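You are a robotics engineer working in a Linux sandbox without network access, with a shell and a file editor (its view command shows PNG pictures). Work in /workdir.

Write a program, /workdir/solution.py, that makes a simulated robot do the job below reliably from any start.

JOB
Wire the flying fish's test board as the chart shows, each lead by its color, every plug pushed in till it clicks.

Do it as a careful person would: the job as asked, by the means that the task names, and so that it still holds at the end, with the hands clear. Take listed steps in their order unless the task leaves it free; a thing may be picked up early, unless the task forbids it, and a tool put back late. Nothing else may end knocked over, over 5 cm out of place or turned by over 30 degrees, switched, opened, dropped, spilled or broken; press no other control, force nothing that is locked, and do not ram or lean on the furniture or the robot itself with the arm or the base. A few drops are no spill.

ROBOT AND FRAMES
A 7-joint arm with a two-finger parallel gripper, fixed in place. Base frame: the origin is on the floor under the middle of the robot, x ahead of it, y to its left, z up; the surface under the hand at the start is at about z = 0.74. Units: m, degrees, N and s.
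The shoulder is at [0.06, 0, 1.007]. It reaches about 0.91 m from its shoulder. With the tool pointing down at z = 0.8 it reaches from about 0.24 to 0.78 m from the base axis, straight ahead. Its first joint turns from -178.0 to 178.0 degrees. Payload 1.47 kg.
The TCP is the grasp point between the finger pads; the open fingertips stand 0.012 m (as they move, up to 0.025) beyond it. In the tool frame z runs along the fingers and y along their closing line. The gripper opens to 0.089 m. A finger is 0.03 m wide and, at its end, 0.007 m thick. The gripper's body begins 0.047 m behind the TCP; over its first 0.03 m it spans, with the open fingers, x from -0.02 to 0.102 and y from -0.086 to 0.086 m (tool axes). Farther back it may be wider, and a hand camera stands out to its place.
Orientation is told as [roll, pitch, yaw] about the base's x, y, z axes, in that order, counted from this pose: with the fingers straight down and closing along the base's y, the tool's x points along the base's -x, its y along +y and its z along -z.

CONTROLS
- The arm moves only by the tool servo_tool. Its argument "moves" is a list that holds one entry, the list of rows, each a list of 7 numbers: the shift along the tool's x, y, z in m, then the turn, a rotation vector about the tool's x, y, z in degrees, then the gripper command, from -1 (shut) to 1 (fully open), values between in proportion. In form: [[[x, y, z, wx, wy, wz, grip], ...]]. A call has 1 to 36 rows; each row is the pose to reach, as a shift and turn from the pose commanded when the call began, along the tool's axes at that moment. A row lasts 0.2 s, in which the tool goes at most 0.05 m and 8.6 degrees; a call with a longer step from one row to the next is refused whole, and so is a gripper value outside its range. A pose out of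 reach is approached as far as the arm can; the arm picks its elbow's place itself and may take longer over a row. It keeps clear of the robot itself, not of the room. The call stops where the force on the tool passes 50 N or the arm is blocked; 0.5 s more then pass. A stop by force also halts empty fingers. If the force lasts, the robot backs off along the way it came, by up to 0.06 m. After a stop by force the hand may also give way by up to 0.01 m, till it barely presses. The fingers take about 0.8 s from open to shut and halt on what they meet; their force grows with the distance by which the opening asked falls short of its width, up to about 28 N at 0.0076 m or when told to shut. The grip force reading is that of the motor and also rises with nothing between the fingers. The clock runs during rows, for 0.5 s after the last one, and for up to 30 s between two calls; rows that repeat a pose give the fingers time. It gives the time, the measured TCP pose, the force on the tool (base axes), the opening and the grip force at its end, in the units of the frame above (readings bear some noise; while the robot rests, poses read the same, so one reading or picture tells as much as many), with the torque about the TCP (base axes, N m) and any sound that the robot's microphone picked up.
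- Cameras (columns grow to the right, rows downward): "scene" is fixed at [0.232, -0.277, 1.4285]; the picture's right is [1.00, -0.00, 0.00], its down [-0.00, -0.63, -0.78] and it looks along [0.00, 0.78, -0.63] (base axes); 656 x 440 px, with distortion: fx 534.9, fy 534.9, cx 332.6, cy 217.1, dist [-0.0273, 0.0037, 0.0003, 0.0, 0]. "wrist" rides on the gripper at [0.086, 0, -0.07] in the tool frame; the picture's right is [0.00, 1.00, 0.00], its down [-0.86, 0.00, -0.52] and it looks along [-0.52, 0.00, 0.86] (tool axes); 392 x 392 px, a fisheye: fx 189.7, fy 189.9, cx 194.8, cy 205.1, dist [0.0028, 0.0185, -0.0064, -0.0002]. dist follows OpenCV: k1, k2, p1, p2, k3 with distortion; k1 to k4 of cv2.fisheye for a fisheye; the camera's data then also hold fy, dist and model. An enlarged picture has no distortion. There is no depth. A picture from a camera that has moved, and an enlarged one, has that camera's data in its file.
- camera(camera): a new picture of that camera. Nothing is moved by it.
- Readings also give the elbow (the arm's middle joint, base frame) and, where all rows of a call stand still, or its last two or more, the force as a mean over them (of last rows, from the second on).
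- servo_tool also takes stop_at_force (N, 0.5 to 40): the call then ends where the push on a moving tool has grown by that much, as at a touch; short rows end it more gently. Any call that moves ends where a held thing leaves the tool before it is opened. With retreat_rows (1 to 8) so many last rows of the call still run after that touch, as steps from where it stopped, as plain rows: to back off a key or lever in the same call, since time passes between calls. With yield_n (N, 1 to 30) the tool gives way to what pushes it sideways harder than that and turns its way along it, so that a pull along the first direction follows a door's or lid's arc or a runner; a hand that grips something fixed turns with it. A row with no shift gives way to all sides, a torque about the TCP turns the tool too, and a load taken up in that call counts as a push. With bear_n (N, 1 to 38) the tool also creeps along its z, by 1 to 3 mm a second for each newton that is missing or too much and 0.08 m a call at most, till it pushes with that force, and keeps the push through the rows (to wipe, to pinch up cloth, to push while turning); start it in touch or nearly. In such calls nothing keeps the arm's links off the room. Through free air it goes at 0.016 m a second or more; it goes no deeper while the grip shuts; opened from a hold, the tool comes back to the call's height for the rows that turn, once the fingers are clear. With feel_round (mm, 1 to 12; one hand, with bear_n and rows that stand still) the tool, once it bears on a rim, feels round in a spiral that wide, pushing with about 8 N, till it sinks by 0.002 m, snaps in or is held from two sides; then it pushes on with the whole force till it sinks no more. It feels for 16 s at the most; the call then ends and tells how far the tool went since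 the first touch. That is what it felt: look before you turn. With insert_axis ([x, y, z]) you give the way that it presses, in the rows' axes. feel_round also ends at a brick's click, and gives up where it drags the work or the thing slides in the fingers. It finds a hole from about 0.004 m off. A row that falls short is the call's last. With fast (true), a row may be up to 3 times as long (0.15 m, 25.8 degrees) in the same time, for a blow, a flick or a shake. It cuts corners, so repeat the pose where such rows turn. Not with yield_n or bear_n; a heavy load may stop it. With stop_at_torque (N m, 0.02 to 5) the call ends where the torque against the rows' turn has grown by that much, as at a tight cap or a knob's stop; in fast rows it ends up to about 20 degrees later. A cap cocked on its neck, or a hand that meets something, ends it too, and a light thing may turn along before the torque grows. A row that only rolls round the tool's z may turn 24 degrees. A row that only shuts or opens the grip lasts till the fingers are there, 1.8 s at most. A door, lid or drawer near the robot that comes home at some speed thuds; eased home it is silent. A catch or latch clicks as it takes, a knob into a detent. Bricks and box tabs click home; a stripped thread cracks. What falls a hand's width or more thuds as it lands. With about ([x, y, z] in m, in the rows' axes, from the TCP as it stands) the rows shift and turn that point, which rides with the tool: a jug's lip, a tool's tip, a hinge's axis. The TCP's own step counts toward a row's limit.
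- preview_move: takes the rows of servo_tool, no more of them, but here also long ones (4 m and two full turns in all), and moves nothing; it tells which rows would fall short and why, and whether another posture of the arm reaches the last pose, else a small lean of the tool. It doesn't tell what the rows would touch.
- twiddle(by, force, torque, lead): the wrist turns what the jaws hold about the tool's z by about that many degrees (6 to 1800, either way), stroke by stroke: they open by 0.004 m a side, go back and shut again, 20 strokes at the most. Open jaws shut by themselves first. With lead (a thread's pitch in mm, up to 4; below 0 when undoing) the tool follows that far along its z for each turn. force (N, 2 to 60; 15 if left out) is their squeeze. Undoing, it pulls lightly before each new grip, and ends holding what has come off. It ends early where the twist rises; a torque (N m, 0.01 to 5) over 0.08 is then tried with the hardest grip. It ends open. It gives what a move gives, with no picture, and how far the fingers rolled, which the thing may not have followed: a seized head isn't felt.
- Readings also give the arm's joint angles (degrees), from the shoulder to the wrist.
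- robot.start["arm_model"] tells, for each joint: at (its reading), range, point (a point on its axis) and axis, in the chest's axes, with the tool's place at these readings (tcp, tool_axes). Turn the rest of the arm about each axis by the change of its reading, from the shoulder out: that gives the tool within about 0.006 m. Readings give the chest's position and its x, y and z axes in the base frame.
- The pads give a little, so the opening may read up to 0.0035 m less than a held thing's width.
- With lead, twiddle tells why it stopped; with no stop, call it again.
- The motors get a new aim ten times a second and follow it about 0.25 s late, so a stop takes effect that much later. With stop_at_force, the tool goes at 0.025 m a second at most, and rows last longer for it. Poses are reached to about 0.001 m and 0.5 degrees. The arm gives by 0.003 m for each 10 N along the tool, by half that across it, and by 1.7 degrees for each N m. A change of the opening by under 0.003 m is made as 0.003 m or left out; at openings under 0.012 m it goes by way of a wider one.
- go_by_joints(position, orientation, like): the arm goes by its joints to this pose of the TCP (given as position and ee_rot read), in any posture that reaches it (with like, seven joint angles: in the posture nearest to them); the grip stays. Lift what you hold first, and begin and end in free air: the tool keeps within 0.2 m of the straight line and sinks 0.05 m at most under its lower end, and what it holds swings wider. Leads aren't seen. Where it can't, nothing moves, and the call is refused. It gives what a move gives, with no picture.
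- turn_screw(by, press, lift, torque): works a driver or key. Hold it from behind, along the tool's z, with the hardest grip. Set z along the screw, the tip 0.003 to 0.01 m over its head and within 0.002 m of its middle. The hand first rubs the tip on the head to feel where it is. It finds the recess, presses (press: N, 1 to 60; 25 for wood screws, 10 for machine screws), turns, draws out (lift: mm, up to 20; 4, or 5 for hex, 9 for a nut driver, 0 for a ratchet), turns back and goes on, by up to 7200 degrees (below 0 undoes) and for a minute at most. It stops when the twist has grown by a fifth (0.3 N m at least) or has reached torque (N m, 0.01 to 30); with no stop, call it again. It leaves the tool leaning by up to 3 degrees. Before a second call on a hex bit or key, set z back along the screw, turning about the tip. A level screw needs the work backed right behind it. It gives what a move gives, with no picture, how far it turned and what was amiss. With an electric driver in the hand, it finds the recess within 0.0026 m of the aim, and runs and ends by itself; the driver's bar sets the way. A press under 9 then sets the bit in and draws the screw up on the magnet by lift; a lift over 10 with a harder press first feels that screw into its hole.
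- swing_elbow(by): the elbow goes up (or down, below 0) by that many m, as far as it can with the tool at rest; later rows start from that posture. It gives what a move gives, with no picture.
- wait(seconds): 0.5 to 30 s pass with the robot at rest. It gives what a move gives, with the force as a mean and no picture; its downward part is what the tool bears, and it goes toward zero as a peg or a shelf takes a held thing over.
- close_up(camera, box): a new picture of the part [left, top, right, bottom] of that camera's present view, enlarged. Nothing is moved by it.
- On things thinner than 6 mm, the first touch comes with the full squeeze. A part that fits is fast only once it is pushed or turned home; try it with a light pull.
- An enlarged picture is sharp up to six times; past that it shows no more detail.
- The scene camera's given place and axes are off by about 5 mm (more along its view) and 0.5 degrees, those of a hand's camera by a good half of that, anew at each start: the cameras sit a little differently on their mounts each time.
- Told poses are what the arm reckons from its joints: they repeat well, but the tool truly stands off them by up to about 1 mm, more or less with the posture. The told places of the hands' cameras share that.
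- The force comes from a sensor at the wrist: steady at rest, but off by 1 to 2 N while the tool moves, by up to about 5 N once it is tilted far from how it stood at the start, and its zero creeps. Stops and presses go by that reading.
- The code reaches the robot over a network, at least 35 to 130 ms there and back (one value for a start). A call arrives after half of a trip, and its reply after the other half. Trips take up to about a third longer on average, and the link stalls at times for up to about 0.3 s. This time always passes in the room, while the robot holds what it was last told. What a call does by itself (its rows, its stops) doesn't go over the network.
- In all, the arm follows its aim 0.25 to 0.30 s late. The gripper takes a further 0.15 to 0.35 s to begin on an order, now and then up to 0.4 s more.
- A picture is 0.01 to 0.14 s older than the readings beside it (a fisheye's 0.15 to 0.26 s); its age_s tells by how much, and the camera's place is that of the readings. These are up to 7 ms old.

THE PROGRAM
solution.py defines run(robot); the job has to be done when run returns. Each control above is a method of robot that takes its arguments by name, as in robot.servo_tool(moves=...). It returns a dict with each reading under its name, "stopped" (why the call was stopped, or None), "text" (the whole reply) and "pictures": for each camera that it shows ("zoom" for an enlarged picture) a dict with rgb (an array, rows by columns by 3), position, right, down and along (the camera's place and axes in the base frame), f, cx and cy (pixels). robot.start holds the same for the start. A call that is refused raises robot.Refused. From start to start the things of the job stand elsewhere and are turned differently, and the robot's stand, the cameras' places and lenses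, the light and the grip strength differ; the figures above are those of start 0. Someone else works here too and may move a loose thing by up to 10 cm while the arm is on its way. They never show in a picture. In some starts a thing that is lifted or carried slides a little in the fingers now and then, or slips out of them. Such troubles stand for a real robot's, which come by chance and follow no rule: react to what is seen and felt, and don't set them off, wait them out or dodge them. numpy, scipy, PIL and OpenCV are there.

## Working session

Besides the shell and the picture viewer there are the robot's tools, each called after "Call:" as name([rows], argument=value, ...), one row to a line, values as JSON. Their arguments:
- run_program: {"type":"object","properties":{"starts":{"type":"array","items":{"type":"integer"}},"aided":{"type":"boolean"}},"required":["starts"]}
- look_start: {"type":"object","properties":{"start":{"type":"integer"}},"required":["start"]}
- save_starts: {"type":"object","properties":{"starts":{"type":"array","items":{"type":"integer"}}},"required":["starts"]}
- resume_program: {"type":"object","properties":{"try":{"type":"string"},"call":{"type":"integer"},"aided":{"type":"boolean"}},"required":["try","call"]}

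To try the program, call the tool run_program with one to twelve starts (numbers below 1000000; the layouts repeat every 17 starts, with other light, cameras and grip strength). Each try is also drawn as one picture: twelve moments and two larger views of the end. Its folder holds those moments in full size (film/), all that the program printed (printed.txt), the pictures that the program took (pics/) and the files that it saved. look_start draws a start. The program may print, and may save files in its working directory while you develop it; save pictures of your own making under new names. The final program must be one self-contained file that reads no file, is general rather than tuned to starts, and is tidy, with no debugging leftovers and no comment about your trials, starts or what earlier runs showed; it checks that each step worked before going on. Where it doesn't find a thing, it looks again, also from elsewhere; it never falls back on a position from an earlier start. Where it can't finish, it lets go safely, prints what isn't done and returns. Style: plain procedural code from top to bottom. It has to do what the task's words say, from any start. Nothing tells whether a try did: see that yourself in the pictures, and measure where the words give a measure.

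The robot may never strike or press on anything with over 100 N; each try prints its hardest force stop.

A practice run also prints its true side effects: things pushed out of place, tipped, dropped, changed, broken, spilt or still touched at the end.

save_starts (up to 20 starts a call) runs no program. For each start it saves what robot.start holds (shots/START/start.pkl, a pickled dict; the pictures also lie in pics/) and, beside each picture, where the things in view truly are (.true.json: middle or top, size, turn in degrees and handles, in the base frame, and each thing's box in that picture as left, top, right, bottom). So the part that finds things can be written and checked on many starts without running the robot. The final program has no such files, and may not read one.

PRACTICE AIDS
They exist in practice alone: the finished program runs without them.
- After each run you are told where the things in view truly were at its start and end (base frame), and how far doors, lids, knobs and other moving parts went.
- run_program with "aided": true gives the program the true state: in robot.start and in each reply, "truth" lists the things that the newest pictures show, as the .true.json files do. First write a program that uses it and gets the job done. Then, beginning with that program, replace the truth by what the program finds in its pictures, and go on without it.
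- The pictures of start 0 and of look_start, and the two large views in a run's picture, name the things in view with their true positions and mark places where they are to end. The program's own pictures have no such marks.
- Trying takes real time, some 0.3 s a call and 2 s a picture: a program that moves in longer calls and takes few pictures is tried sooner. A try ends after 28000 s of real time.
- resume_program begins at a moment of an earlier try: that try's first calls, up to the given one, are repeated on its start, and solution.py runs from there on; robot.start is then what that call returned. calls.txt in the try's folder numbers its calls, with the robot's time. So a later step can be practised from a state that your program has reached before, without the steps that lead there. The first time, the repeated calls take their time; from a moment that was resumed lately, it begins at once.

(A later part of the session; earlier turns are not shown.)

View /workdir/runs/014_start4/film.png

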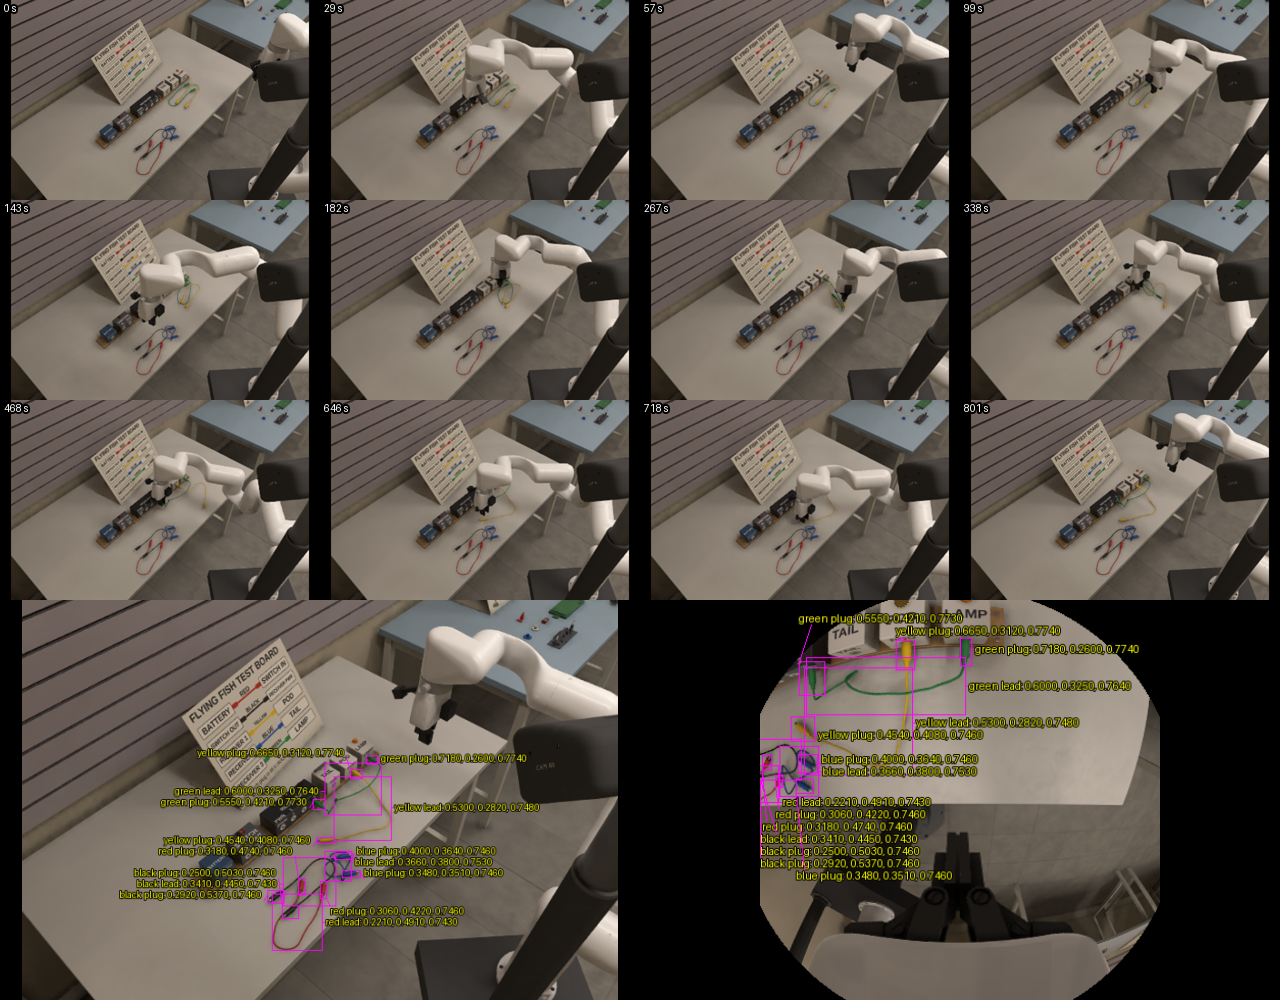

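```bash
cd /workdir && cat build.sh && wc -l src/*.py && cat src/a_base.py src/b_rough.py src/c_arm.py
```

```text
#!/bin/bash
# build.sh [checkpoint.pkl [experiment.py]] : development build;  build.sh final : without the debug lines
cd /workdir
if [ "$1" = final ]; then cat src/[a-y]_*.py | grep -v '#D$' > solution.py
else cat src/[a-z]_*.py > solution.py
python3 -c "
import sys
print('RESUME =', repr(open(sys.argv[1],'rb').read()) if len(sys.argv)>1 and sys.argv[1]!='-' else None)" $1 >> solution.py
[ -n "$2" ] && cat $2 >> solution.py
fi
python3 -m py_compile solution.py
   71 src/a_base.py
   58 src/b_rough.py
   76 src/c_arm.py
   45 src/d_cal.py
  147 src/e_see.py
  157 src/f_look.py
  141 src/g_pick.py
  142 src/h_plug.py
   86 src/i_drag.py
  113 src/j_run.py
   40 src/z_debug.py
 1076 total
import cv2
import numpy as np
from scipy import ndimage
from scipy.optimize import least_squares, minimize
from scipy.spatial.transform import Rotation

CHART = [("red", "BATTERY", "SWITCH IN"), ("black", "SWITCH OUT", "RECEIVER PWR"), ("yellow", "RECEIVER 1", "POD"),
         ("blue", "RECEIVER 2", "TAIL"), ("green", "RECEIVER 3", "LAMP")]

# The board, in its own frame: s runs along it from the PWR socket, d is the depth behind the front faces, h the
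# height over the table.
SOCKETS = {"BATTERY": -0.195, "SWITCH IN": -0.121, "SWITCH OUT": -0.079, "RECEIVER PWR": 0.0, "RECEIVER 1": 0.04,
           "RECEIVER 2": 0.08, "RECEIVER 3": 0.12, "TAIL": 0.2, "POD": 0.275, "LAMP": 0.35}
SOCKET_HEIGHT = 0.034
MODULE_HEIGHT, MODULE_DEPTH = 0.062, 0.058
# Each module: its span in s, and its log brightness and blueness against the table.
MODULES = [(-0.222, -0.167, -0.75, 0.9), (-0.14, -0.06, -0.65, 0.05), (-0.023, 0.143, -1.4, 0.0),
           (0.173, 0.227, 0.1, 0.0), (0.248, 0.302, 0.1, 0.0), (0.323, 0.377, 0.1, 0.0)]
BASE_SPAN, BASE_FRONT, BASE_HEIGHT = (-0.25, 0.405), -0.01, 0.012
UP = np.array([0.0, 0.0, 1.0])


def heading(angle):
    """The level unit vector at this angle (degrees)."""
    return np.array([np.cos(np.radians(angle)), np.sin(np.radians(angle)), 0.0])


def wrap(angle):
    return (angle + 180.0) % 360.0 - 180.0


def project(pic, points):
    """Pixels of base frame points; points behind the camera land outside the picture."""
    rel = np.atleast_2d(points) - pic["position"]
    x, y, z = rel @ pic["right"], rel @ pic["down"], rel @ pic["along"]
    if pic.get("model") == "fisheye":
        radius = np.maximum(np.hypot(x, y), 1e-9)
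        theta = np.arctan2(radius, z)
        scale = theta * (1 + sum(k * theta ** (2 * i + 2) for i, k in enumerate(pic["dist"]))) / radius
        scale = np.where(theta < 1.05, scale, 1e4)
    else:
        scale = 1 / np.maximum(z, 1e-4)
        if "dist" in pic:
            r2 = np.minimum((x * x + y * y) * scale ** 2, 2.0)
            scale = scale * (1 + pic["dist"][0] * r2 + pic["dist"][1] * r2 * r2)
    return np.stack([pic["cx"] + pic["f"] * x * scale, pic["cy"] + pic.get("fy", pic["f"]) * y * scale], -1)


def sample(pic, points, image=None):
    """The picture's values at base frame points (any leading shape), NaN where it doesn't show them."""
    image = pic["rgb"] if image is None else image
    grid = points.reshape(-1, points.shape[-2], 3) if points.ndim > 1 else points.reshape(1, 1, 3)
    uv = np.clip(project(pic, grid.reshape(-1, 3)), -10, 1e4).astype(np.float32).reshape(*grid.shape[:2], 2)
    out = cv2.remap(image.astype(np.float32), uv[..., 0], uv[..., 1], cv2.INTER_LINEAR,
                    borderMode=cv2.BORDER_CONSTANT, borderValue=(np.nan,) * 4)
    return out.reshape(points.shape[:-1] + image.shape[2:])


def plane(origin, across, downward, columns, rows):
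    """A grid of points: rows by columns by 3."""
    return origin + np.arange(columns)[None, :, None] * across + np.arange(rows)[:, None, None] * downward


def board_point(board, s, d, h):
    s, d, h = (np.asarray(v, float)[..., None] for v in (s, d, h))
    return board["origin"] + s * heading(board["angle"]) + d * heading(board["angle"] + 90) + h * UP


def board_coords(board, point):
    rel = np.asarray(point) - board["origin"]
    return rel @ heading(board["angle"]), rel @ heading(board["angle"] + 90), rel @ UP


def board_pattern():
    """Sample places on and around the board (s, d, h) with the brightness and blueness expected there."""
    rows = []
    for left, right, bright, blue in MODULES:
        for s in np.linspace(left + 0.008, right - 0.008, int((right - left) / 0.018) + 1):
            rows += [(s, d, MODULE_HEIGHT, bright, blue) for d in (0.012, 0.046)]
            rows.append((s, 0.0, 0.022, bright, blue))
    for s in np.arange(-0.24, 0.4, 0.03):
        rows += [(s, BASE_FRONT + 0.002, BASE_HEIGHT, -0.4, -0.7), (s, -0.03, 0.0, 0.0, 0.0)]
    for s in (BASE_SPAN[0] - 0.03, BASE_SPAN[1] + 0.03):
        rows += [(s, d, 0.0, 0.0, 0.0) for d in (-0.02, 0.0, 0.02)]
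    return np.array(rows)


def board_features(pic):
    logs = np.log(cv2.GaussianBlur(pic["rgb"].astype(np.float32), (0, 0), 1.0) + 5)
    return np.dstack([logs.mean(2), logs[..., 2] - logs[..., 0]])


def find_board(pic, table, near=None):
    """The board's rough pose in one picture (anywhere, or near an earlier find), and its likeness (0 to 1)."""
    feature, pattern = board_features(pic), board_pattern()
    wanted = pattern[:, 3:] - pattern[:, 3:].mean(0)
    wanted = (wanted / np.sqrt((wanted ** 2).sum(0))).astype(np.float32)
    if near is None:
        middle, cell, reach, angles = np.zeros(2), 0.0125, 68, np.arange(-180, 180, 4)
    else:
        middle, cell, reach, angles = near["origin"][:2], 0.004, 12, near["angle"] + np.arange(-4, 5)
    size, margin = 2 * reach + 1, int(0.46 / cell)
    corner, full = middle - (reach + margin) * cell, size + 2 * margin
    maps = {h: sample(pic, plane(np.append(corner, table + h), cell * heading(0), cell * heading(90), full, full),
                      feature) for h in set(pattern[:, 2])}
    for values in maps.values():
        values[np.isnan(values[..., 0])] = np.median(feature, (0, 1))
    best = (-1.0, 0.0, 0.0, 0.0)
    for angle in angles:
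        offsets = board_point({"origin": np.zeros(3), "angle": angle}, *pattern[:, :3].T)
        cells = np.round(offsets[:, :2] / cell).astype(int) + margin
        stack = np.array([maps[h][j:j + size, i:i + size] for (i, j), h in zip(cells, pattern[:, 2])])
        stack -= stack.mean(0)
        score = (np.einsum("njic,nc->jic", stack, wanted) / np.sqrt((stack * stack).sum(0) + 1.0)).mean(2)
        j, i = np.unravel_index(score.argmax(), score.shape)
        best = max(best, (score[j, i], middle[0] + (i - reach) * cell, middle[1] + (j - reach) * cell, angle))

    def mismatch(x):
        points = board_point({"origin": np.array([x[0], x[1], table]), "angle": x[2]}, *pattern[:, :3].T)
        values = sample(pic, points, feature)
        if np.isnan(values[:, 0]).mean() > 0.5:
            return 0.0
        values = np.nan_to_num(values - np.nanmean(values, 0))
        return -((values * wanted).sum(0) / np.sqrt((values ** 2).sum(0) + 1.0)).mean()

    start = np.array(best[1:])
    simplex = np.vstack([start, start + np.diag([cell / 2, cell / 2, 1.0])])
    fit = minimize(mismatch, start, method="Nelder-Mead", options={"initial_simplex": simplex, "maxiter": 150})
    return {"origin": np.array([fit.x[0], fit.x[1], table]), "angle": fit.x[2]}, -fit.fun


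FINGERS_DOWN = np.diag([-1.0, 1.0, -1.0])
SHOULDER = np.array([0.06, 0.0, 1.007])
FULL_OPENING = 0.089
CAMERA_PLACE = np.array([0.086, 0.0, -0.07])
TIP = 0.025         # how far the nearly shut fingertips stand beyond the TCP


def tool_axes(reading):
    return Rotation.from_euler("xyz", reading["ee_rot"], degrees=True).as_matrix() @ FINGERS_DOWN


def upright(yaw, lean=(0.0, 0.0, 0.0)):
    """Tool axes with the fingers down at this yaw, then leant by a rotation vector (degrees) in these axes."""
    return (Rotation.from_euler("z", yaw, degrees=True).as_matrix() @ FINGERS_DOWN
            @ Rotation.from_rotvec(lean, degrees=True).as_matrix())


def bearing(point):
    return np.degrees(np.arctan2(point[1] - SHOULDER[1], point[0] - SHOULDER[0]))


def wrist_yaw(reading):
    """The tool's yaw, counted on through the wrist's whole range rather than wrapped."""
    middle = bearing(reading["position"]) - 180 - reading["joint angles"][6]
    return middle + wrap(reading["ee_rot"][2] - middle)


def yaw_in_range(yaw, point, spare=12.0):
    """The yaw nearest to this one (or a full turn from it) that the wrist reaches at this place."""
    middle = bearing(point) - 180
    return middle + float(np.clip(wrap(yaw - middle), spare - 180, 180 - spare))


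def servo(robot, state, rows, **options):
    grip = -1.0 if state["opening"] <= 0 else 2 * state["opening"] / FULL_OPENING - 1
    state["now"] = robot.servo_tool(moves=[[[float(v) for v in row] + [grip] for row in rows]], **options)
    return state["now"]


def set_opening(robot, state, opening):
    state["opening"] = opening
    return servo(robot, state, [[0.0] * 6])


def move(robot, state, target, yaw, lean=(0.0, 0.0, 0.0), speed=0.2, turn=40.0, **options):
    """Takes the TCP straight to the target, in as many calls as it needs; gives the last reply."""
    for _ in range(40):
        now = state["now"]
        axes, start = tool_axes(now), wrist_yaw(now)
        shift = axes.T @ (np.asarray(target) - now["position"])
        leaning = Rotation.from_matrix(upright(start).T @ axes).as_rotvec(degrees=True)
        angle = np.hypot(yaw - start, np.linalg.norm(lean - leaning))
        count = int(np.ceil(max(np.linalg.norm(shift) / (0.2 * speed), angle / (0.2 * turn), 1)))
        rows = []
        for part in np.arange(1, min(count, 20) + 1) / count:
            pose = upright(start + part * (yaw - start), leaning + part * (lean - leaning))
            rows.append([*(part * shift), *Rotation.from_matrix(axes.T @ pose).as_rotvec(degrees=True)])
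        reply = servo(robot, state, rows + rows[-1:] * (count <= 20), **options)
        stuck = np.linalg.norm(np.subtract(reply["position"], now["position"])) < 0.002 and abs(wrist_yaw(reply) - start) < 2
        if count <= 20 or reply["stopped"] or stuck:
            break
    return state["now"]


def camera_over(point, yaw):
    """Where the TCP stands when the wrist camera is at this point."""
    return point - upright(yaw) @ CAMERA_PLACE


def corrected(pic, error):
    """The picture with its camera's place and axes put right by the mounting error (shift, rotation vector)."""
    axes = np.column_stack([pic["right"], pic["down"], pic["along"]])
    right, down, along = (axes @ Rotation.from_rotvec(error[3:]).as_matrix()).T
    return dict(pic, position=pic["position"] + axes @ error[:3], right=right, down=down, along=along)
```

```bash
cd /workdir && cat src/d_cal.py src/e_see.py
```

```text
def find_ring(pic, board, s, reach):
    """The pixel of the socket's middle, looked for within reach of its expected place, or None."""
    cell, half = 0.0004, 28
    span = half + int(reach / cell)
    across, downward = cell * heading(board["angle"]), -cell * UP
    corner = board_point(board, s, 0.0, SOCKET_HEIGHT) - span * (across + downward)
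    face = sample(pic, plane(corner, across, downward, 2 * span + 1, 2 * span + 1)).mean(2)
    if np.isnan(face).any():
        return None
    radius = np.hypot(*np.mgrid[-half:half + 1, -half:half + 1]) * cell
    hole, ring, ground = (0.0, 1.0, 0.1) if s < MODULES[3][0] else (0.0, 0.5, 1.0)
    drawn = np.where(radius < 0.0034, hole, np.where(radius < 0.009, ring, ground)).astype(np.float32)
    score = cv2.matchTemplate(face, cv2.GaussianBlur(drawn, (0, 0), 2.0), cv2.TM_CCOEFF_NORMED)
    j, i = np.unravel_index(score.argmax(), score.shape)
    if score[j, i] < 0.85 or min(i, j) == 0 or max(i, j) == len(score) - 1:
        return None
    di, dj = (0.5 * (a - c) / (a - 2 * b + c) for a, b, c in (score[j, i - 1:i + 2], score[j - 1:j + 2, i]))
    return project(pic, corner + (i + di + half) * across + (j + dj + half) * downward)[0]


def fit_board(pics, board):
    """The board's pose and the wrist camera's mounting error that best explain the sockets seen in these pictures.

    Also gives the names of the sockets that were seen where the fit puts them."""
    names, places = list(SOCKETS), np.array(list(SOCKETS.values()))
    table = board["origin"][2]
    x = np.r_[board["origin"][:2], board["angle"], np.zeros(6)]

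    def posed(x):
        return {"origin": np.array([x[0], x[1], table]), "angle": x[2]}

    def misses(x, seen):
        return np.array([project(corrected(pic, x[3:]), board_point(posed(x), places[k], 0.0, SOCKET_HEIGHT))[0] - uv
                         for pic, k, uv in seen]).reshape(-1, 2)

    for reach in (0.016, 0.008, 0.003):
        seen = [(pic, k, find_ring(corrected(pic, x[3:]), posed(x), s, reach))
                for pic in pics for k, s in enumerate(places)]
        seen = [entry for entry in seen if entry[2] is not None]
        x = least_squares(lambda x: np.r_[misses(x, seen).ravel(), x[3:6] / 0.015, x[6:] / 0.02], x, loss="soft_l1",
                          f_scale=0.5, x_scale=[1e-3, 1e-3, 0.1] + [1e-3] * 6).x
    fitting = [names[k] for (_, k, _), miss in zip(seen, misses(x, seen)) if np.hypot(*miss) < 1.0]
    return posed(x), x[3:], fitting


# Each lead's tint against the table: log(red / green), and log(red and green / blue).
TINTS = {"red": (0.93, 0.54), "yellow": (0.14, 0.93), "blue": (-0.37, -0.71), "green": (-0.67, 0.12)}
# The plug from the pin's tip to the cable: places along its axis, from the front of its body (the nose), and radii.
PLUG_RADIUS, PIN_LENGTH = 0.006, 0.009
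PLUG_PROFILE = np.array([(PIN_LENGTH, 0.0), (PIN_LENGTH, 0.0017), (0.0072, 0.0027), (0.0, 0.0027), (0.0, PLUG_RADIUS),
                         (-0.026, PLUG_RADIUS), (-0.026, 0.0043), (-0.037, 0.0028), (-0.037, 0.0017), (-0.042, 0.0017)])
# The bars whose means over a colour's map sum to about 1.4 at the nose of a plug.
PLUG_BARS = [(-25, -1, 0, 5, 1.0), (-25, -1, 8, 12, -0.8), (2, 9, 0, 6, -0.4), (-36, -27, 0, 2, 0.3),
             (-38, -30, 5, 8, -0.15), (-50, -39, 0, 3, 0.25)]


def tints(rgb):
    logs = np.log(rgb + 4.0)
    return logs.mean(-1), np.stack([logs[..., 0] - logs[..., 1], logs[..., :2].mean(-1) - logs[..., 2]], -1)


def outline(pic, corners, grow=0):
    """The picture's pixels that the convex hull of these points covers."""
    mask = np.zeros(pic["rgb"].shape[:2], np.uint8)
    cv2.fillConvexPoly(mask, cv2.convexHull(np.clip(project(pic, corners), -3000, 3000).round().astype(np.int32)), 1)
    return cv2.dilate(mask, np.ones((2 * grow + 1,) * 2, np.uint8)) > 0


def box_corners(*spans):
    return np.array(np.meshgrid(*spans)).reshape(3, -1).T


def paint(pic, state, distance):
    """Adds to the picture how much each pixel looks like each lead (0 to 1), for things at about this distance."""
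    per_mm = pic["f"] / distance / 1000
    bright, tint = tints(cv2.GaussianBlur(pic["rgb"].astype(np.float32), (0, 0), max(0.6, 0.25 * per_mm)))
    tint -= state["table tint"]
    strength = np.linalg.norm(tint, axis=-1)
    maps = {}
    for colour, wanted in TINTS.items():
        along = tint @ np.array(wanted) / np.dot(wanted, wanted)
        hue = along * np.linalg.norm(wanted) / (strength + 1e-6)
        maps[colour] = np.clip((along - 0.3) / 0.3, 0, 1) * np.clip((hue - 0.85) / 0.06, 0, 1)
    window = np.ones((int(32 * per_mm) | 1,) * 2, np.uint8)
    ground = cv2.morphologyEx(bright, cv2.MORPH_CLOSE, window)
    dark = np.clip((ground - bright - 0.65) / 0.3, 0, 1) * np.clip((0.4 - strength) / 0.14, 0, 1)
    shine = cv2.getStructuringElement(cv2.MORPH_ELLIPSE, (int(5.5 * per_mm) | 1,) * 2)
    maps["black"] = cv2.morphologyEx(dark, cv2.MORPH_CLOSE, shine) * np.clip((ground - bright - 0.15) / 0.15, 0, 1)
    base = box_corners((BASE_SPAN[0] - 0.002, BASE_SPAN[1] + 0.002), (BASE_FRONT - 0.002, 0.07), (0.0, BASE_HEIGHT))
    wood = outline(pic, board_point(state["board"], *base.T))
    maps["yellow"][wood] *= np.clip((tint[wood][:, 1] - 0.75) / 0.15, 0, 1)
    return {**pic, "per metre": 1000 * per_mm, "maps": {colour: seen.astype(np.float32) for colour, seen in maps.items()}}


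def bar_sums(flat, angle, bars):
    """At each cell of a millimetre map, the weighted means of the map over pairs of bars that lie at this angle.

    A pair of bars runs from back to front, and from inner to outer on both sides (mm)."""
    reach = max(max(-back, front) + outer for back, front, _, outer, _ in bars)
    rows, columns = np.mgrid[-reach:reach + 1, -reach:reach + 1]
    cos, sin, _ = heading(angle)
    x, y = columns * cos + rows * sin, np.abs(rows * cos - columns * sin)
    kernel = np.zeros(x.shape, np.float32)
    for back, front, inner, outer, weight in bars:
        part = (x >= back) & (x <= front) & (y >= inner) & (y <= outer)
        kernel[part] += weight / part.sum()
    return cv2.filter2D(flat.astype(np.float32), -1, kernel, borderType=cv2.BORDER_CONSTANT)


def table_grid(board, s_span, d_span):
    """Points a millimetre apart at the height of a lying plug's axis: columns run along s, rows along d."""
    return plane(board_point(board, s_span[0], d_span[0], PLUG_RADIUS), 0.001 * heading(board["angle"]),
                 0.001 * heading(board["angle"] + 90), round(np.ptp(s_span) * 1000), round(np.ptp(d_span) * 1000))


def find_plugs(pic, board, colour, grid):
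    """Likely plugs of this colour lying on that grid of the table, the likeliest first."""
    flat = np.nan_to_num(sample(pic, grid, pic["maps"][colour]))
    angles = np.arange(0, 360, 10)
    scores = np.array([bar_sums(flat, angle, PLUG_BARS) for angle in angles])
    best, turned, plugs = scores.max(0), scores.argmax(0), []
    rows, columns = np.mgrid[:flat.shape[0], :flat.shape[1]]
    back = np.array([heading(a) for a in angles])[turned] * 13
    middles = np.dstack([columns - back[..., 0], rows - back[..., 1]])
    while best.max() > 0.8 and len(plugs) < 5:
        j, i = np.unravel_index(best.argmax(), best.shape)
        axis = heading(board["angle"] + angles[turned[j, i]])
        plugs.append({"colour": colour, "nose": grid[j, i], "axis": axis, "score": float(best[j, i])})
        offset = middles - middles[j, i]
        along, square = offset @ back[j, i, :2] / 13, (offset ** 2).sum(-1)
        best[(along > -42) & (along < 24) & (square - along ** 2 < 81) | (square < 110)] = 0
    return plugs


def plug_frame(axis):
    """Rows: along the plug, level to its left, and up from it."""
    side = np.cross(UP, axis) / np.linalg.norm(np.cross(UP, axis))
    return np.array([axis, side, np.cross(axis, side)])


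def plug_outline(plug, eye):
    """Points on the plug's outline as seen from the eye, counted from its nose, and their outward directions."""
    axis, view = plug["axis"], eye - plug["nose"]
    side = np.cross(axis, view) / np.linalg.norm(np.cross(axis, view))
    toward, points, normals = np.cross(side, axis), [], []
    for front, back in zip(PLUG_PROFILE, PLUG_PROFILE[1:]):
        run, rim = back - front, max(front[1], back[1])
        outward = np.array([run[1], -run[0]]) / np.linalg.norm(run)
        count = int(np.ceil(np.linalg.norm(run) / (0.002 if run[0] else 0.0005)))
        for place, radius in front + run * (np.arange(count)[:, None] + 0.5) / count:
            bulge = 0.0 if run[0] else -np.sign((view @ axis - place) * outward[0]) * np.sqrt(rim ** 2 - radius ** 2)
            for hand in (side, -side):
                points.append(place * axis + radius * hand + bulge * toward)
                normals.append(outward[0] * axis + outward[1] * hand)
    return np.array(points), np.array(normals)


def plug_pixels(pic, plug, margin):
    """The picture's pixels that the plug covers, with a margin (m)."""
    return outline(pic, plug["nose"] + plug_outline(plug, pic["position"])[0], round(margin * pic["per metre"]))


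def fit_plug(pics, plug, leeway):
    """Fits the plug's outline to the edges and its colour in the pictures, by drawing poses ever nearer the best ones.

    Leeway: how far its nose may lie off along, across and up (m), and how far it may be turned and tipped (degrees)."""
    images = [np.dstack([pic["rgb"] / np.percentile(pic["rgb"], 80), pic["maps"][plug["colour"]]]) for pic in pics]
    draws, frame = np.random.default_rng(0), plug_frame(plug["axis"])
    poses, best = draws.uniform(-1, 1, (4000, 5)) * leeway, plug
    for gap in np.geomspace(0.0015, 0.0002, 16):
        turns = Rotation.from_rotvec(poses[:, 3:] @ [frame[2], -frame[1]], degrees=True).as_matrix()
        noses, scores = plug["nose"] + poses[:, :3] @ frame, np.zeros(len(poses))
        for pic, image in zip(pics, images):
            points, normals = plug_outline(plug, pic["position"] + plug["nose"] - best["nose"])
            smooth = cv2.GaussianBlur(image.astype(np.float32), (0, 0), 0.5 * gap * pic["per metre"])
            smooth[pic.get("fingers", False)] = np.nan
            inner, outer = (sample(pic, noses[:, None] + (points + way * gap * normals) @ turns.transpose(0, 2, 1), smooth)
                            for way in (-1, 1))
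            edges = np.tanh(np.linalg.norm((inner - outer)[..., :3], axis=-1) / 0.4)
            colours = np.where(points @ plug["axis"] > 1e-4, -inner[..., 3], inner[..., 3] - outer[..., 3])
            scores += np.nan_to_num(edges + colours * gap / 0.002).mean(1) / len(pics)
        order = np.argsort(-scores)[:60]
        best = dict(plug, nose=noses[order[0]], axis=turns[order[0]] @ plug["axis"], edges=scores[order[0]])
        kept = poses[order]
        steps = 0.7 * (kept[draws.integers(60, size=600)] - kept[draws.integers(60, size=600)])
        steps += draws.normal(size=(600, 5)) * gap * [0.1, 0.1, 0.1, 300, 300]
        poses = np.clip(np.vstack([kept, np.tile(kept[:30], (20, 1)) + steps]), -leeway, leeway)
    inside = plane(best["nose"] - 0.002 * best["axis"] - 0.003 * frame[1], -0.002 * best["axis"], 0.003 * frame[1], 12, 3)
    best["filled"] = np.mean([np.nan_to_num(sample(pic, inside, pic["maps"][plug["colour"]])).mean() for pic in pics])
    return best
```

```bash
cd /workdir && cat src/f_look.py src/g_pick.py
```

```text
TRAVEL_HEIGHT = 0.115       # of the TCP over the table: the fingertips then clear everything on the board
# Where the camera stands to look over the table (s, d, h): as a rule, and when a plug is missing.
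STATIONS = [(s, -0.09, 0.3) for s in (-0.16, 0.09, 0.34)]
WIDER_STATIONS = [(s, -0.17, 0.33) for s in (-0.4, -0.22, -0.02, 0.21, 0.44)]
TABLE_SPANS = (-0.52, 0.6), (-0.31, -0.002)


def close_look(robot, state, points):
    """An enlarged, calibrated and painted wrist picture that shows these points."""
    now, mount = state["now"], state["mount"]
    axes = tool_axes(now)
    view = dict(mount, position=now["position"] + axes @ mount["position"],
                **{name: axes @ mount[name] for name in ("right", "down", "along")})
    view = corrected(view, state["error"])
    pixels = np.clip(project(view, points), 2, np.array(mount["rgb"].shape[1::-1]) - 2)
    box = [int(v) for v in (*pixels.min(0), *np.ceil(pixels.max(0)))]
    pic = corrected(robot.close_up(camera="wrist", box=box)["pictures"]["zoom"], state["error"])
    return paint(pic, state, (np.mean(points, 0) - pic["position"]) @ pic["along"])


def travel(robot, state, target, yaw):
    """Goes to the target with an empty hand, rising clear of the board first."""
    floor = state["board"]["origin"][2] + TRAVEL_HEIGHT
    here = np.array(state["now"]["position"])
    if here[2] < floor - 0.01:
        move(robot, state, np.append(here[:2], floor), wrist_yaw(state["now"]))
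    state["opening"] = 0.0
    return move(robot, state, np.append(target[:2], max(target[2], floor)), yaw)


def locate_board(robot, state):
    """Finds the board roughly, measures the table's height, then calibrates on the sockets. Tells if that worked."""
    if "error" in state: return True  #D
    table = state["board"]["origin"][2]
    for attempt in range(5):
        if attempt:
            place = SHOULDER + 0.42 * heading(bearing(robot.start["position"]) + (0, 0, 45, -45, -90)[attempt]) + 0.12 * UP
            move(robot, state, place, bearing(place) - (25 if attempt > 1 else 90))
        pics = [robot.camera(camera=name)["pictures"][name] for name in ("scene", "wrist")[:1 + (attempt > 0)]]
        board, likeness = max((find_board(pic, table) for pic in pics), key=lambda found: found[1])
        if likeness < (0.6 if attempt == 0 else 0.5):
            continue
        place = board_point(board, 0.075, -0.16, 0.4)
        move(robot, state, camera_over(place, bearing(place) - 25), bearing(place) - 25)
        pic = robot.camera(camera="wrist")["pictures"]["wrist"]
        state["board"], likeness = find_board(pic, table, board)
        log("board", state["board"], likeness)  #D
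        if likeness < 0.6:
            continue
        front = plane(board_point(state["board"], -0.2, -0.22, 0.0), 0.005 * heading(board["angle"]),
                      0.005 * heading(board["angle"] + 90), 110, 40)
        state["table tint"] = np.nanmedian(tints(sample(pic, front))[1], (0, 1))
        feel_table(robot, state, pic)
        if calibrate(robot, state):
            return True
    return False


def feel_table(robot, state, pic):
    """Measures the table's height with a light touch at the barest of some spots in front of the board."""
    board = state["board"]

    def unevenness(spot):
        patch = sample(pic, plane(spot - [0.03, 0.03, 0], 0.002 * heading(0), 0.002 * heading(90), 31, 31))
        return np.nan_to_num(np.ptp(np.log(patch + 4), axis=(0, 1)).max(), nan=9.0)

    spots = [board_point(board, s, d, 0.0) for s in np.arange(-0.2, 0.36, 0.03) for d in (-0.09, -0.12, -0.15, -0.18)]
    spot = min(spots, key=unevenness)
    yaw = bearing(spot) - 25
    move(robot, state, spot + (TIP + 0.03) * UP, yaw)
    reply = move(robot, state, spot + (TIP - 0.03) * UP, yaw, speed=0.015, stop_at_force=2.0)
    if reply["stopped"]:
        board["origin"][2] = reply["position"][2] - TIP
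    log("table", board["origin"][2])  #D


def calibrate(robot, state):
    """Views the sockets from three sides, and fits the board's pose and the wrist camera's mounting to that."""
    board, pics = state["board"], []
    views = ([(s, -0.12, bearing(board_point(board, s, -0.04, 0.0)) - 25) for s in (-0.14, 0.06, 0.27)]
             + [(s, -0.11, board["angle"]) for s in (0.22, 0.02, -0.2)]
             + [(s, -0.11, board["angle"] - 180) for s in (-0.1, 0.12, 0.34)])
    for s, d, yaw in views:
        place = board_point(board, s, d, 0.185)
        yaw = yaw_in_range(yaw, place)
        travel(robot, state, camera_over(place, yaw), yaw)
        pics.append(robot.camera(camera="wrist")["pictures"]["wrist"])
    state["board"], state["error"], sightings = fit_board(pics, board)
    log("calibrated", state["board"], state["error"], len(sightings), len(set(sightings)))  #D
    return len(sightings) >= 18 and len(set(sightings)) >= 8


def socket_point(state, name, depth=0.0):
    return board_point(state["board"], SOCKETS[name], depth, SOCKET_HEIGHT)


def table_view(board, pics):
    """The table from straight above, a millimetre a pixel, pieced together from the nearest of these pictures."""
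    grid = table_grid(board, *TABLE_SPANS)
    colours = np.array([sample(pic, grid) for pic in pics])
    distances = np.array([np.linalg.norm(grid - pic["position"], axis=-1) for pic in pics])
    nearest = (distances + np.isnan(colours[..., 0])).argmin(0)
    rgb = np.choose(nearest[..., None], colours)
    maps = {colour: np.nan_to_num(np.choose(nearest, [sample(pic, grid, pic["maps"][colour]) for pic in pics]))
            for colour, _, _ in CHART}
    return {"position": grid[0, 0] + 100 * UP, "right": heading(board["angle"]), "down": heading(board["angle"] + 90),
            "along": -UP, "f": 1e5, "cx": 0.0, "cy": 0.0, "per metre": 1000.0, "rgb": np.nan_to_num(rgb), "maps": maps,
            "grid": grid, "unseen": np.isnan(rgb[..., 0])}


def check_sockets(state, pics):
    """Unlists seated plugs that no longer sit home, and wipes the others from the pictures' maps.

    Gives the plugs that seem to hang in a socket without having clicked."""
    inward, hanging = heading(state["board"]["angle"] + 90), []
    for colour, *sockets in CHART:
        for name in sockets:
            pic = min(pics, key=lambda pic: np.linalg.norm(pic["position"] - socket_point(state, name)))
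            guess = {"colour": colour, "nose": socket_point(state, name, -0.003), "axis": inward, "socket": name}
            body = guess["nose"] - np.linspace(0.006, 0.02, 8)[:, None] * inward
            if name not in state["seated"] and np.nan_to_num(sample(pic, body, pic["maps"][colour])).mean() < 0.7:
                continue
            plug = fit_plug([pic], guess, np.array([0.006, 0.002, 0.001, 3.0, 3.0]))
            depth = board_coords(state["board"], plug["nose"])[1]
            log("   socket", name, name in state["seated"], depth, plug["edges"], plug["filled"]) if name not in state["seated"] or depth < -0.002 or plug["filled"] < 0.8 else None  #D
            if name in state["seated"] and plug["filled"] > 0.35 and depth > -0.004:
                for each in pics:
                    each["maps"][colour][plug_pixels(each, plug, 0.0015)] = 0
            else:
                state["seated"].discard(name)
                hanging += [dict(plug, score=1.2)] * (plug["filled"] > 0.7 and name not in state["vacant"])
    return hanging


def survey(robot, state, stations):
    """Looks down on the table from these stations. Gives the plugs that are still to be pushed in."""
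    board, pics = state["board"], []
    yaw, here = board["angle"] - 90, board_coords(board, state["now"]["position"])[0]
    for s, d, h in stations[::1 if here < stations[len(stations) // 2][0] else -1]:
        place = board_point(board, s, d, h)
        travel(robot, state, camera_over(place, yaw), yaw_in_range(yaw, place))
        spread = board_point(board, [s - 0.14, s + 0.14, s, s], [-0.14, -0.14, 0.005, -0.28], 0.0)
        pics.append(close_look(robot, state, spread))
    dump("survey", pics, {})  #D
    loose = check_sockets(state, pics)
    view = state["view"] = table_view(board, pics)
    for colour, *sockets in CHART:
        hanging = [plug for plug in loose if plug["colour"] == colour]
        wanted = len(set(sockets) - state["seated"]) - len(hanging)
        found = find_plugs(view, board, colour, view["grid"]) if wanted else []
        log("   found", colour, [p["score"] for p in found]) if wanted and (len(found) != wanted or found[-1]["score"] < 1.2) else None  #D
        found = [plug for plug in found if plug["score"] > (0.95 if stations is STATIONS else 0.85)
                 and all(np.linalg.norm((plug["nose"] - other["nose"])[:2]) > 0.02 for other in hanging)]
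        loose += [fit_plug([view], plug, np.array([0.003, 0.003, 0.0, 8.0, 0.0])) for plug in found[:wanted]]
    return loose


NOSE_IN_HAND = np.array([0.021, 0.0, TIP - PLUG_RADIUS])
# One side of the nearly shut hand, from the fingertip up: how far it stands out beyond the pad, its z, its half width.
FINGER_OUTLINE = np.array([(0.0, TIP, 0.015), (0.0075, TIP, 0.015), (0.0075, 0.0175, 0.015), (0.014, 0.0175, 0.015),
                           (0.014, -0.012, 0.015), (0.018, -0.018, 0.01), (0.029, -0.029, 0.007), (0.052, -0.038, 0.007)])


def hand_points(opening):
    """Points on the underside of the hand and its camera, in the tool frame."""
    steps = np.arange(0, len(FINGER_OUTLINE) - 0.99, 0.2)
    out, z, half = (np.interp(steps, np.arange(len(FINGER_OUTLINE)), column) for column in FINGER_OUTLINE.T)
    fingers = [np.stack([x * half, side * (opening / 2 + out), z], 1) for x in (-1, -0.33, 0.33, 1) for side in (-1, 1)]
    return np.vstack(fingers + [box_corners((-0.02, 0.02), (-0.05, 0.0, 0.05), (-0.045,)),
                                box_corners((0.075, 0.102), (-0.017, 0.0, 0.017), (-0.058,))])


def clearance(state, points):
    """The least distance from these points to the board and to what is plugged into it."""
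    blocks = [(*BASE_SPAN, BASE_FRONT, 0.07, BASE_HEIGHT + 0.001)]
    blocks += [(left, right, 0.0, MODULE_DEPTH, MODULE_HEIGHT) for left, right, _, _ in MODULES]
    blocks += [(left, right, 0.036, MODULE_DEPTH, MODULE_HEIGHT + 0.016) for left, right, _, _ in MODULES[1:]]
    blocks += [(SOCKETS[name] - 0.006, SOCKETS[name] + 0.006, -0.04, 0.0, SOCKET_HEIGHT + 0.006) for name in state["seated"]]
    left, right, front, back, top = np.array(blocks).T[:, :, None]
    s, d, h = board_coords(state["board"], points)
    gaps = np.array([np.maximum(left - s, s - right), np.maximum(front - d, d - back), h - top])
    return (np.linalg.norm(np.maximum(gaps, 0), axis=0) + np.minimum(gaps.max(0), 0)).min()


def clutter_map(pic, plug, along, side):
    """Where other cables lie round the plug: a millimetre a cell, the nose at row 30 and column 75."""
    corner = plug["nose"] - 0.075 * along - 0.03 * side - 0.002 * UP
    grid, clutter = plane(corner, 0.001 * along, 0.001 * side, 120, 61), np.zeros((61, 120))
    for colour, values in pic["maps"].items():
        if colour == "black":
            values = values * ((values > 0.97) | ~plug_pixels(pic, plug, 0.007))
        if colour in (plug["colour"], "black"):
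            values = values * ~plug_pixels(pic, plug, 0.002)
        flat = np.nan_to_num(sample(pic, grid, values))
        if colour == plug["colour"]:
            flat[24:37, :40] = 0
        clutter = np.maximum(clutter, flat)
    return clutter


def plan_grip(state, pic, plug):
    """The cheapest way to set the fingers down round a plug without landing on a cable or touching the board.

    They may land ahead of their place or behind it and slide there, which pushes crossing cables away."""
    facing = np.degrees(np.arctan2(plug["axis"][1], plug["axis"][0]))
    along, side, table = heading(facing), heading(facing + 90), state["board"]["origin"][2]
    clutter = clutter_map(pic, plug, along, side) * ("socket" not in plug)
    yaw = yaw_in_range(facing - 180, plug["nose"], 8.0)
    askew = 0.03 * np.radians(abs(wrap(yaw - facing + 180)))
    tip = np.degrees(np.arcsin(plug["axis"][2]))
    options, rows = [], np.arange(61) - 30
    for left in (8.5, 11.0, 14.0):
        for right in (8.5, 11.0, 14.0):
            under = (rows > left - 2) & (rows < left + 9) | (rows < 2 - right) & (rows > -right - 9)
            between = (rows <= left - 2) & (rows >= 2 - right)
            for ahead in (0, 6, 12, 18, 24, 30, 36, -8, -16, -24, -32):
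                columns = slice(37 + ahead, 72 + ahead)
                cost = clutter[under, columns].sum() + 0.7 * clutter[between, columns].sum()
                cost += (0.3 * ahead + 4) * (ahead > 0) + (10 - 0.4 * ahead) * (ahead < 0)
                cost += 0.8 * (abs(left - 11) + abs(right - 11)) + 0.1 * clutter[between, 37:72].sum() * (ahead != 0)
                for roll in (0, -5, 5, -10, 10):
                    options.append((cost + 1.5 * abs(roll), left / 1000 + askew, right / 1000 + askew, ahead / 1000, roll))
    for cost, left, right, ahead, roll in sorted(options):
        lean = (roll, tip if abs(tip) > 4 and not ahead else 0.0, 0.0)
        axes = upright(yaw, lean)
        hand = hand_points(left + right) @ axes.T
        lowest, place = table - hand[:, 2].min(), plug["nose"] - axes @ NOSE_IN_HAND
        flat = ahead != 0 or place[2] < lowest + 0.002
        place[2] = lowest if flat else place[2] - 0.0005
        landing = place + ahead * along + (left - right) / 2 * side
        if min(clearance(state, where + hand) for where in (place, landing)) > 0.0015:
            return {"cost": cost, "yaw": yaw, "lean": lean, "opening": left + right, "place": place, "landing": landing,
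                    "overshoot": 0.02 * along * (ahead < 0), "flat": flat}
    return None


def inspect_plug(robot, state, plug):
    """Finds the plug afresh in two close views and fits its pose. Gives it and the view from above, or None."""
    board, pics = state["board"], []
    facing = np.degrees(np.arctan2(plug["axis"][1], plug["axis"][0]))
    yaw, along, side = yaw_in_range(facing - 180, plug["nose"]), heading(facing), heading(facing + 90)
    side *= 1 if side @ heading(board["angle"] + 90) < 0 else -1
    middle = plug["nose"] - 0.013 * along
    for aside in (0.07, 0.0):
        travel(robot, state, camera_over(middle + 0.018 * along + aside * side + 0.18 * UP, yaw), yaw)
        pics.append(close_look(robot, state, middle + 0.05 * np.array([along, -along, side, -side])))
    s, d, _ = board_coords(board, middle)
    fits = [fit_plug(pics, plug, np.array([0.006, 0.002, 0.002, 5.0, 8.0]))] if "socket" in plug else []
    for seen in find_plugs(pics[1], board, plug["colour"], table_grid(board, (s - 0.07, s + 0.07), (d - 0.07, d + 0.07))):
        if np.linalg.norm((seen["nose"] - 0.013 * seen["axis"] - middle)[:2]) < 0.02:
            for nose, axis in ((seen["nose"], seen["axis"]), (seen["nose"] - 0.026 * seen["axis"], -seen["axis"])):
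                guess = dict(seen, nose=nose + 0.007 * UP, axis=axis)
                fits.append(fit_plug(pics, guess, np.array([0.004, 0.004, 0.01, 10.0, 25.0])))
    fitted = max(fits, key=lambda fit: fit["edges"], default=None)
    dump("inspect", pics, fitted or plug)  #D
    log("   fit", plug["colour"], board_coords(board, fitted["nose"]), fitted["axis"], "score", fitted["score"], "filled", fitted["filled"], [f["edges"] for f in fits], truth_error(state, fitted)) if fitted else log("   not seen")  #D
    if "socket" in plug and "socket" not in fitted:
        state["vacant"].add(plug["socket"])
    return (fitted, pics[1]) if fitted and fitted["filled"] > 0.4 and fitted["edges"] > 0.2 else None


def lower_fingers(robot, state, plan):
    """Takes the parted fingers down to their landing, gently at the end. Gives how far above it they stopped."""
    yaw, lean, landing = plan["yaw"], plan["lean"], plan["landing"]
    outward = -upright(yaw, lean)[:, 2]
    state["opening"] = plan["opening"]
    move(robot, state, landing + 0.075 * outward, yaw, lean)
    move(robot, state, landing + (0.045 if state["seated"] else 0.022) * outward, yaw, lean)
    if not move(robot, state, landing + 0.008 * outward, yaw, lean, speed=0.025, stop_at_force=4.0)["stopped"]:
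        move(robot, state, landing - 0.004 * plan["flat"] * outward, yaw, lean, speed=0.012, stop_at_force=2.0)
    log("   down", state["now"]["position"] - landing, bool(state["now"]["stopped"]), state["now"]["ft_force"])  #D
    return state["now"]["position"][2] - landing[2]


def grip_plug(robot, state, plan):
    """Sets the fingers down as planned and shuts them. Tells whether they hold just a plug."""
    yaw, lean, place = plan["yaw"], plan["lean"], plan["place"].copy()
    if lower_fingers(robot, state, plan) > 0.003:
        return False
    if np.linalg.norm(plan["landing"] - place) > 0.004:
        place[2] = state["now"]["position"][2] + 0.0007
        move(robot, state, np.append(state["now"]["position"][:2], place[2]), yaw, lean)
        for goal in [place + plan["overshoot"]] * int(plan["overshoot"].any()) + [place]:
            move(robot, state, goal, yaw, lean, speed=0.025, stop_at_force=6.0)
        log("   slid", state["now"]["position"] - place, bool(state["now"]["stopped"]), state["now"]["ft_force"])  #D
    width = set_opening(robot, state, 0.0)["grip_width"]
    log("   width", width, state["now"]["ft_force"])  #D
    return 0.0105 < width < 0.0135


def let_go(robot, state):
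    """Opens a little and draws the fingers straight out."""
    now = set_opening(robot, state, max(0.02, state["now"]["grip_width"] + 0.006) if state["opening"] == 0 else state["opening"])
    axes, yaw = tool_axes(now), wrist_yaw(now)
    lean = Rotation.from_matrix(upright(yaw).T @ axes).as_rotvec(degrees=True)
    move(robot, state, now["position"] - 0.06 * axes[:, 2], yaw, lean, speed=0.08)
```

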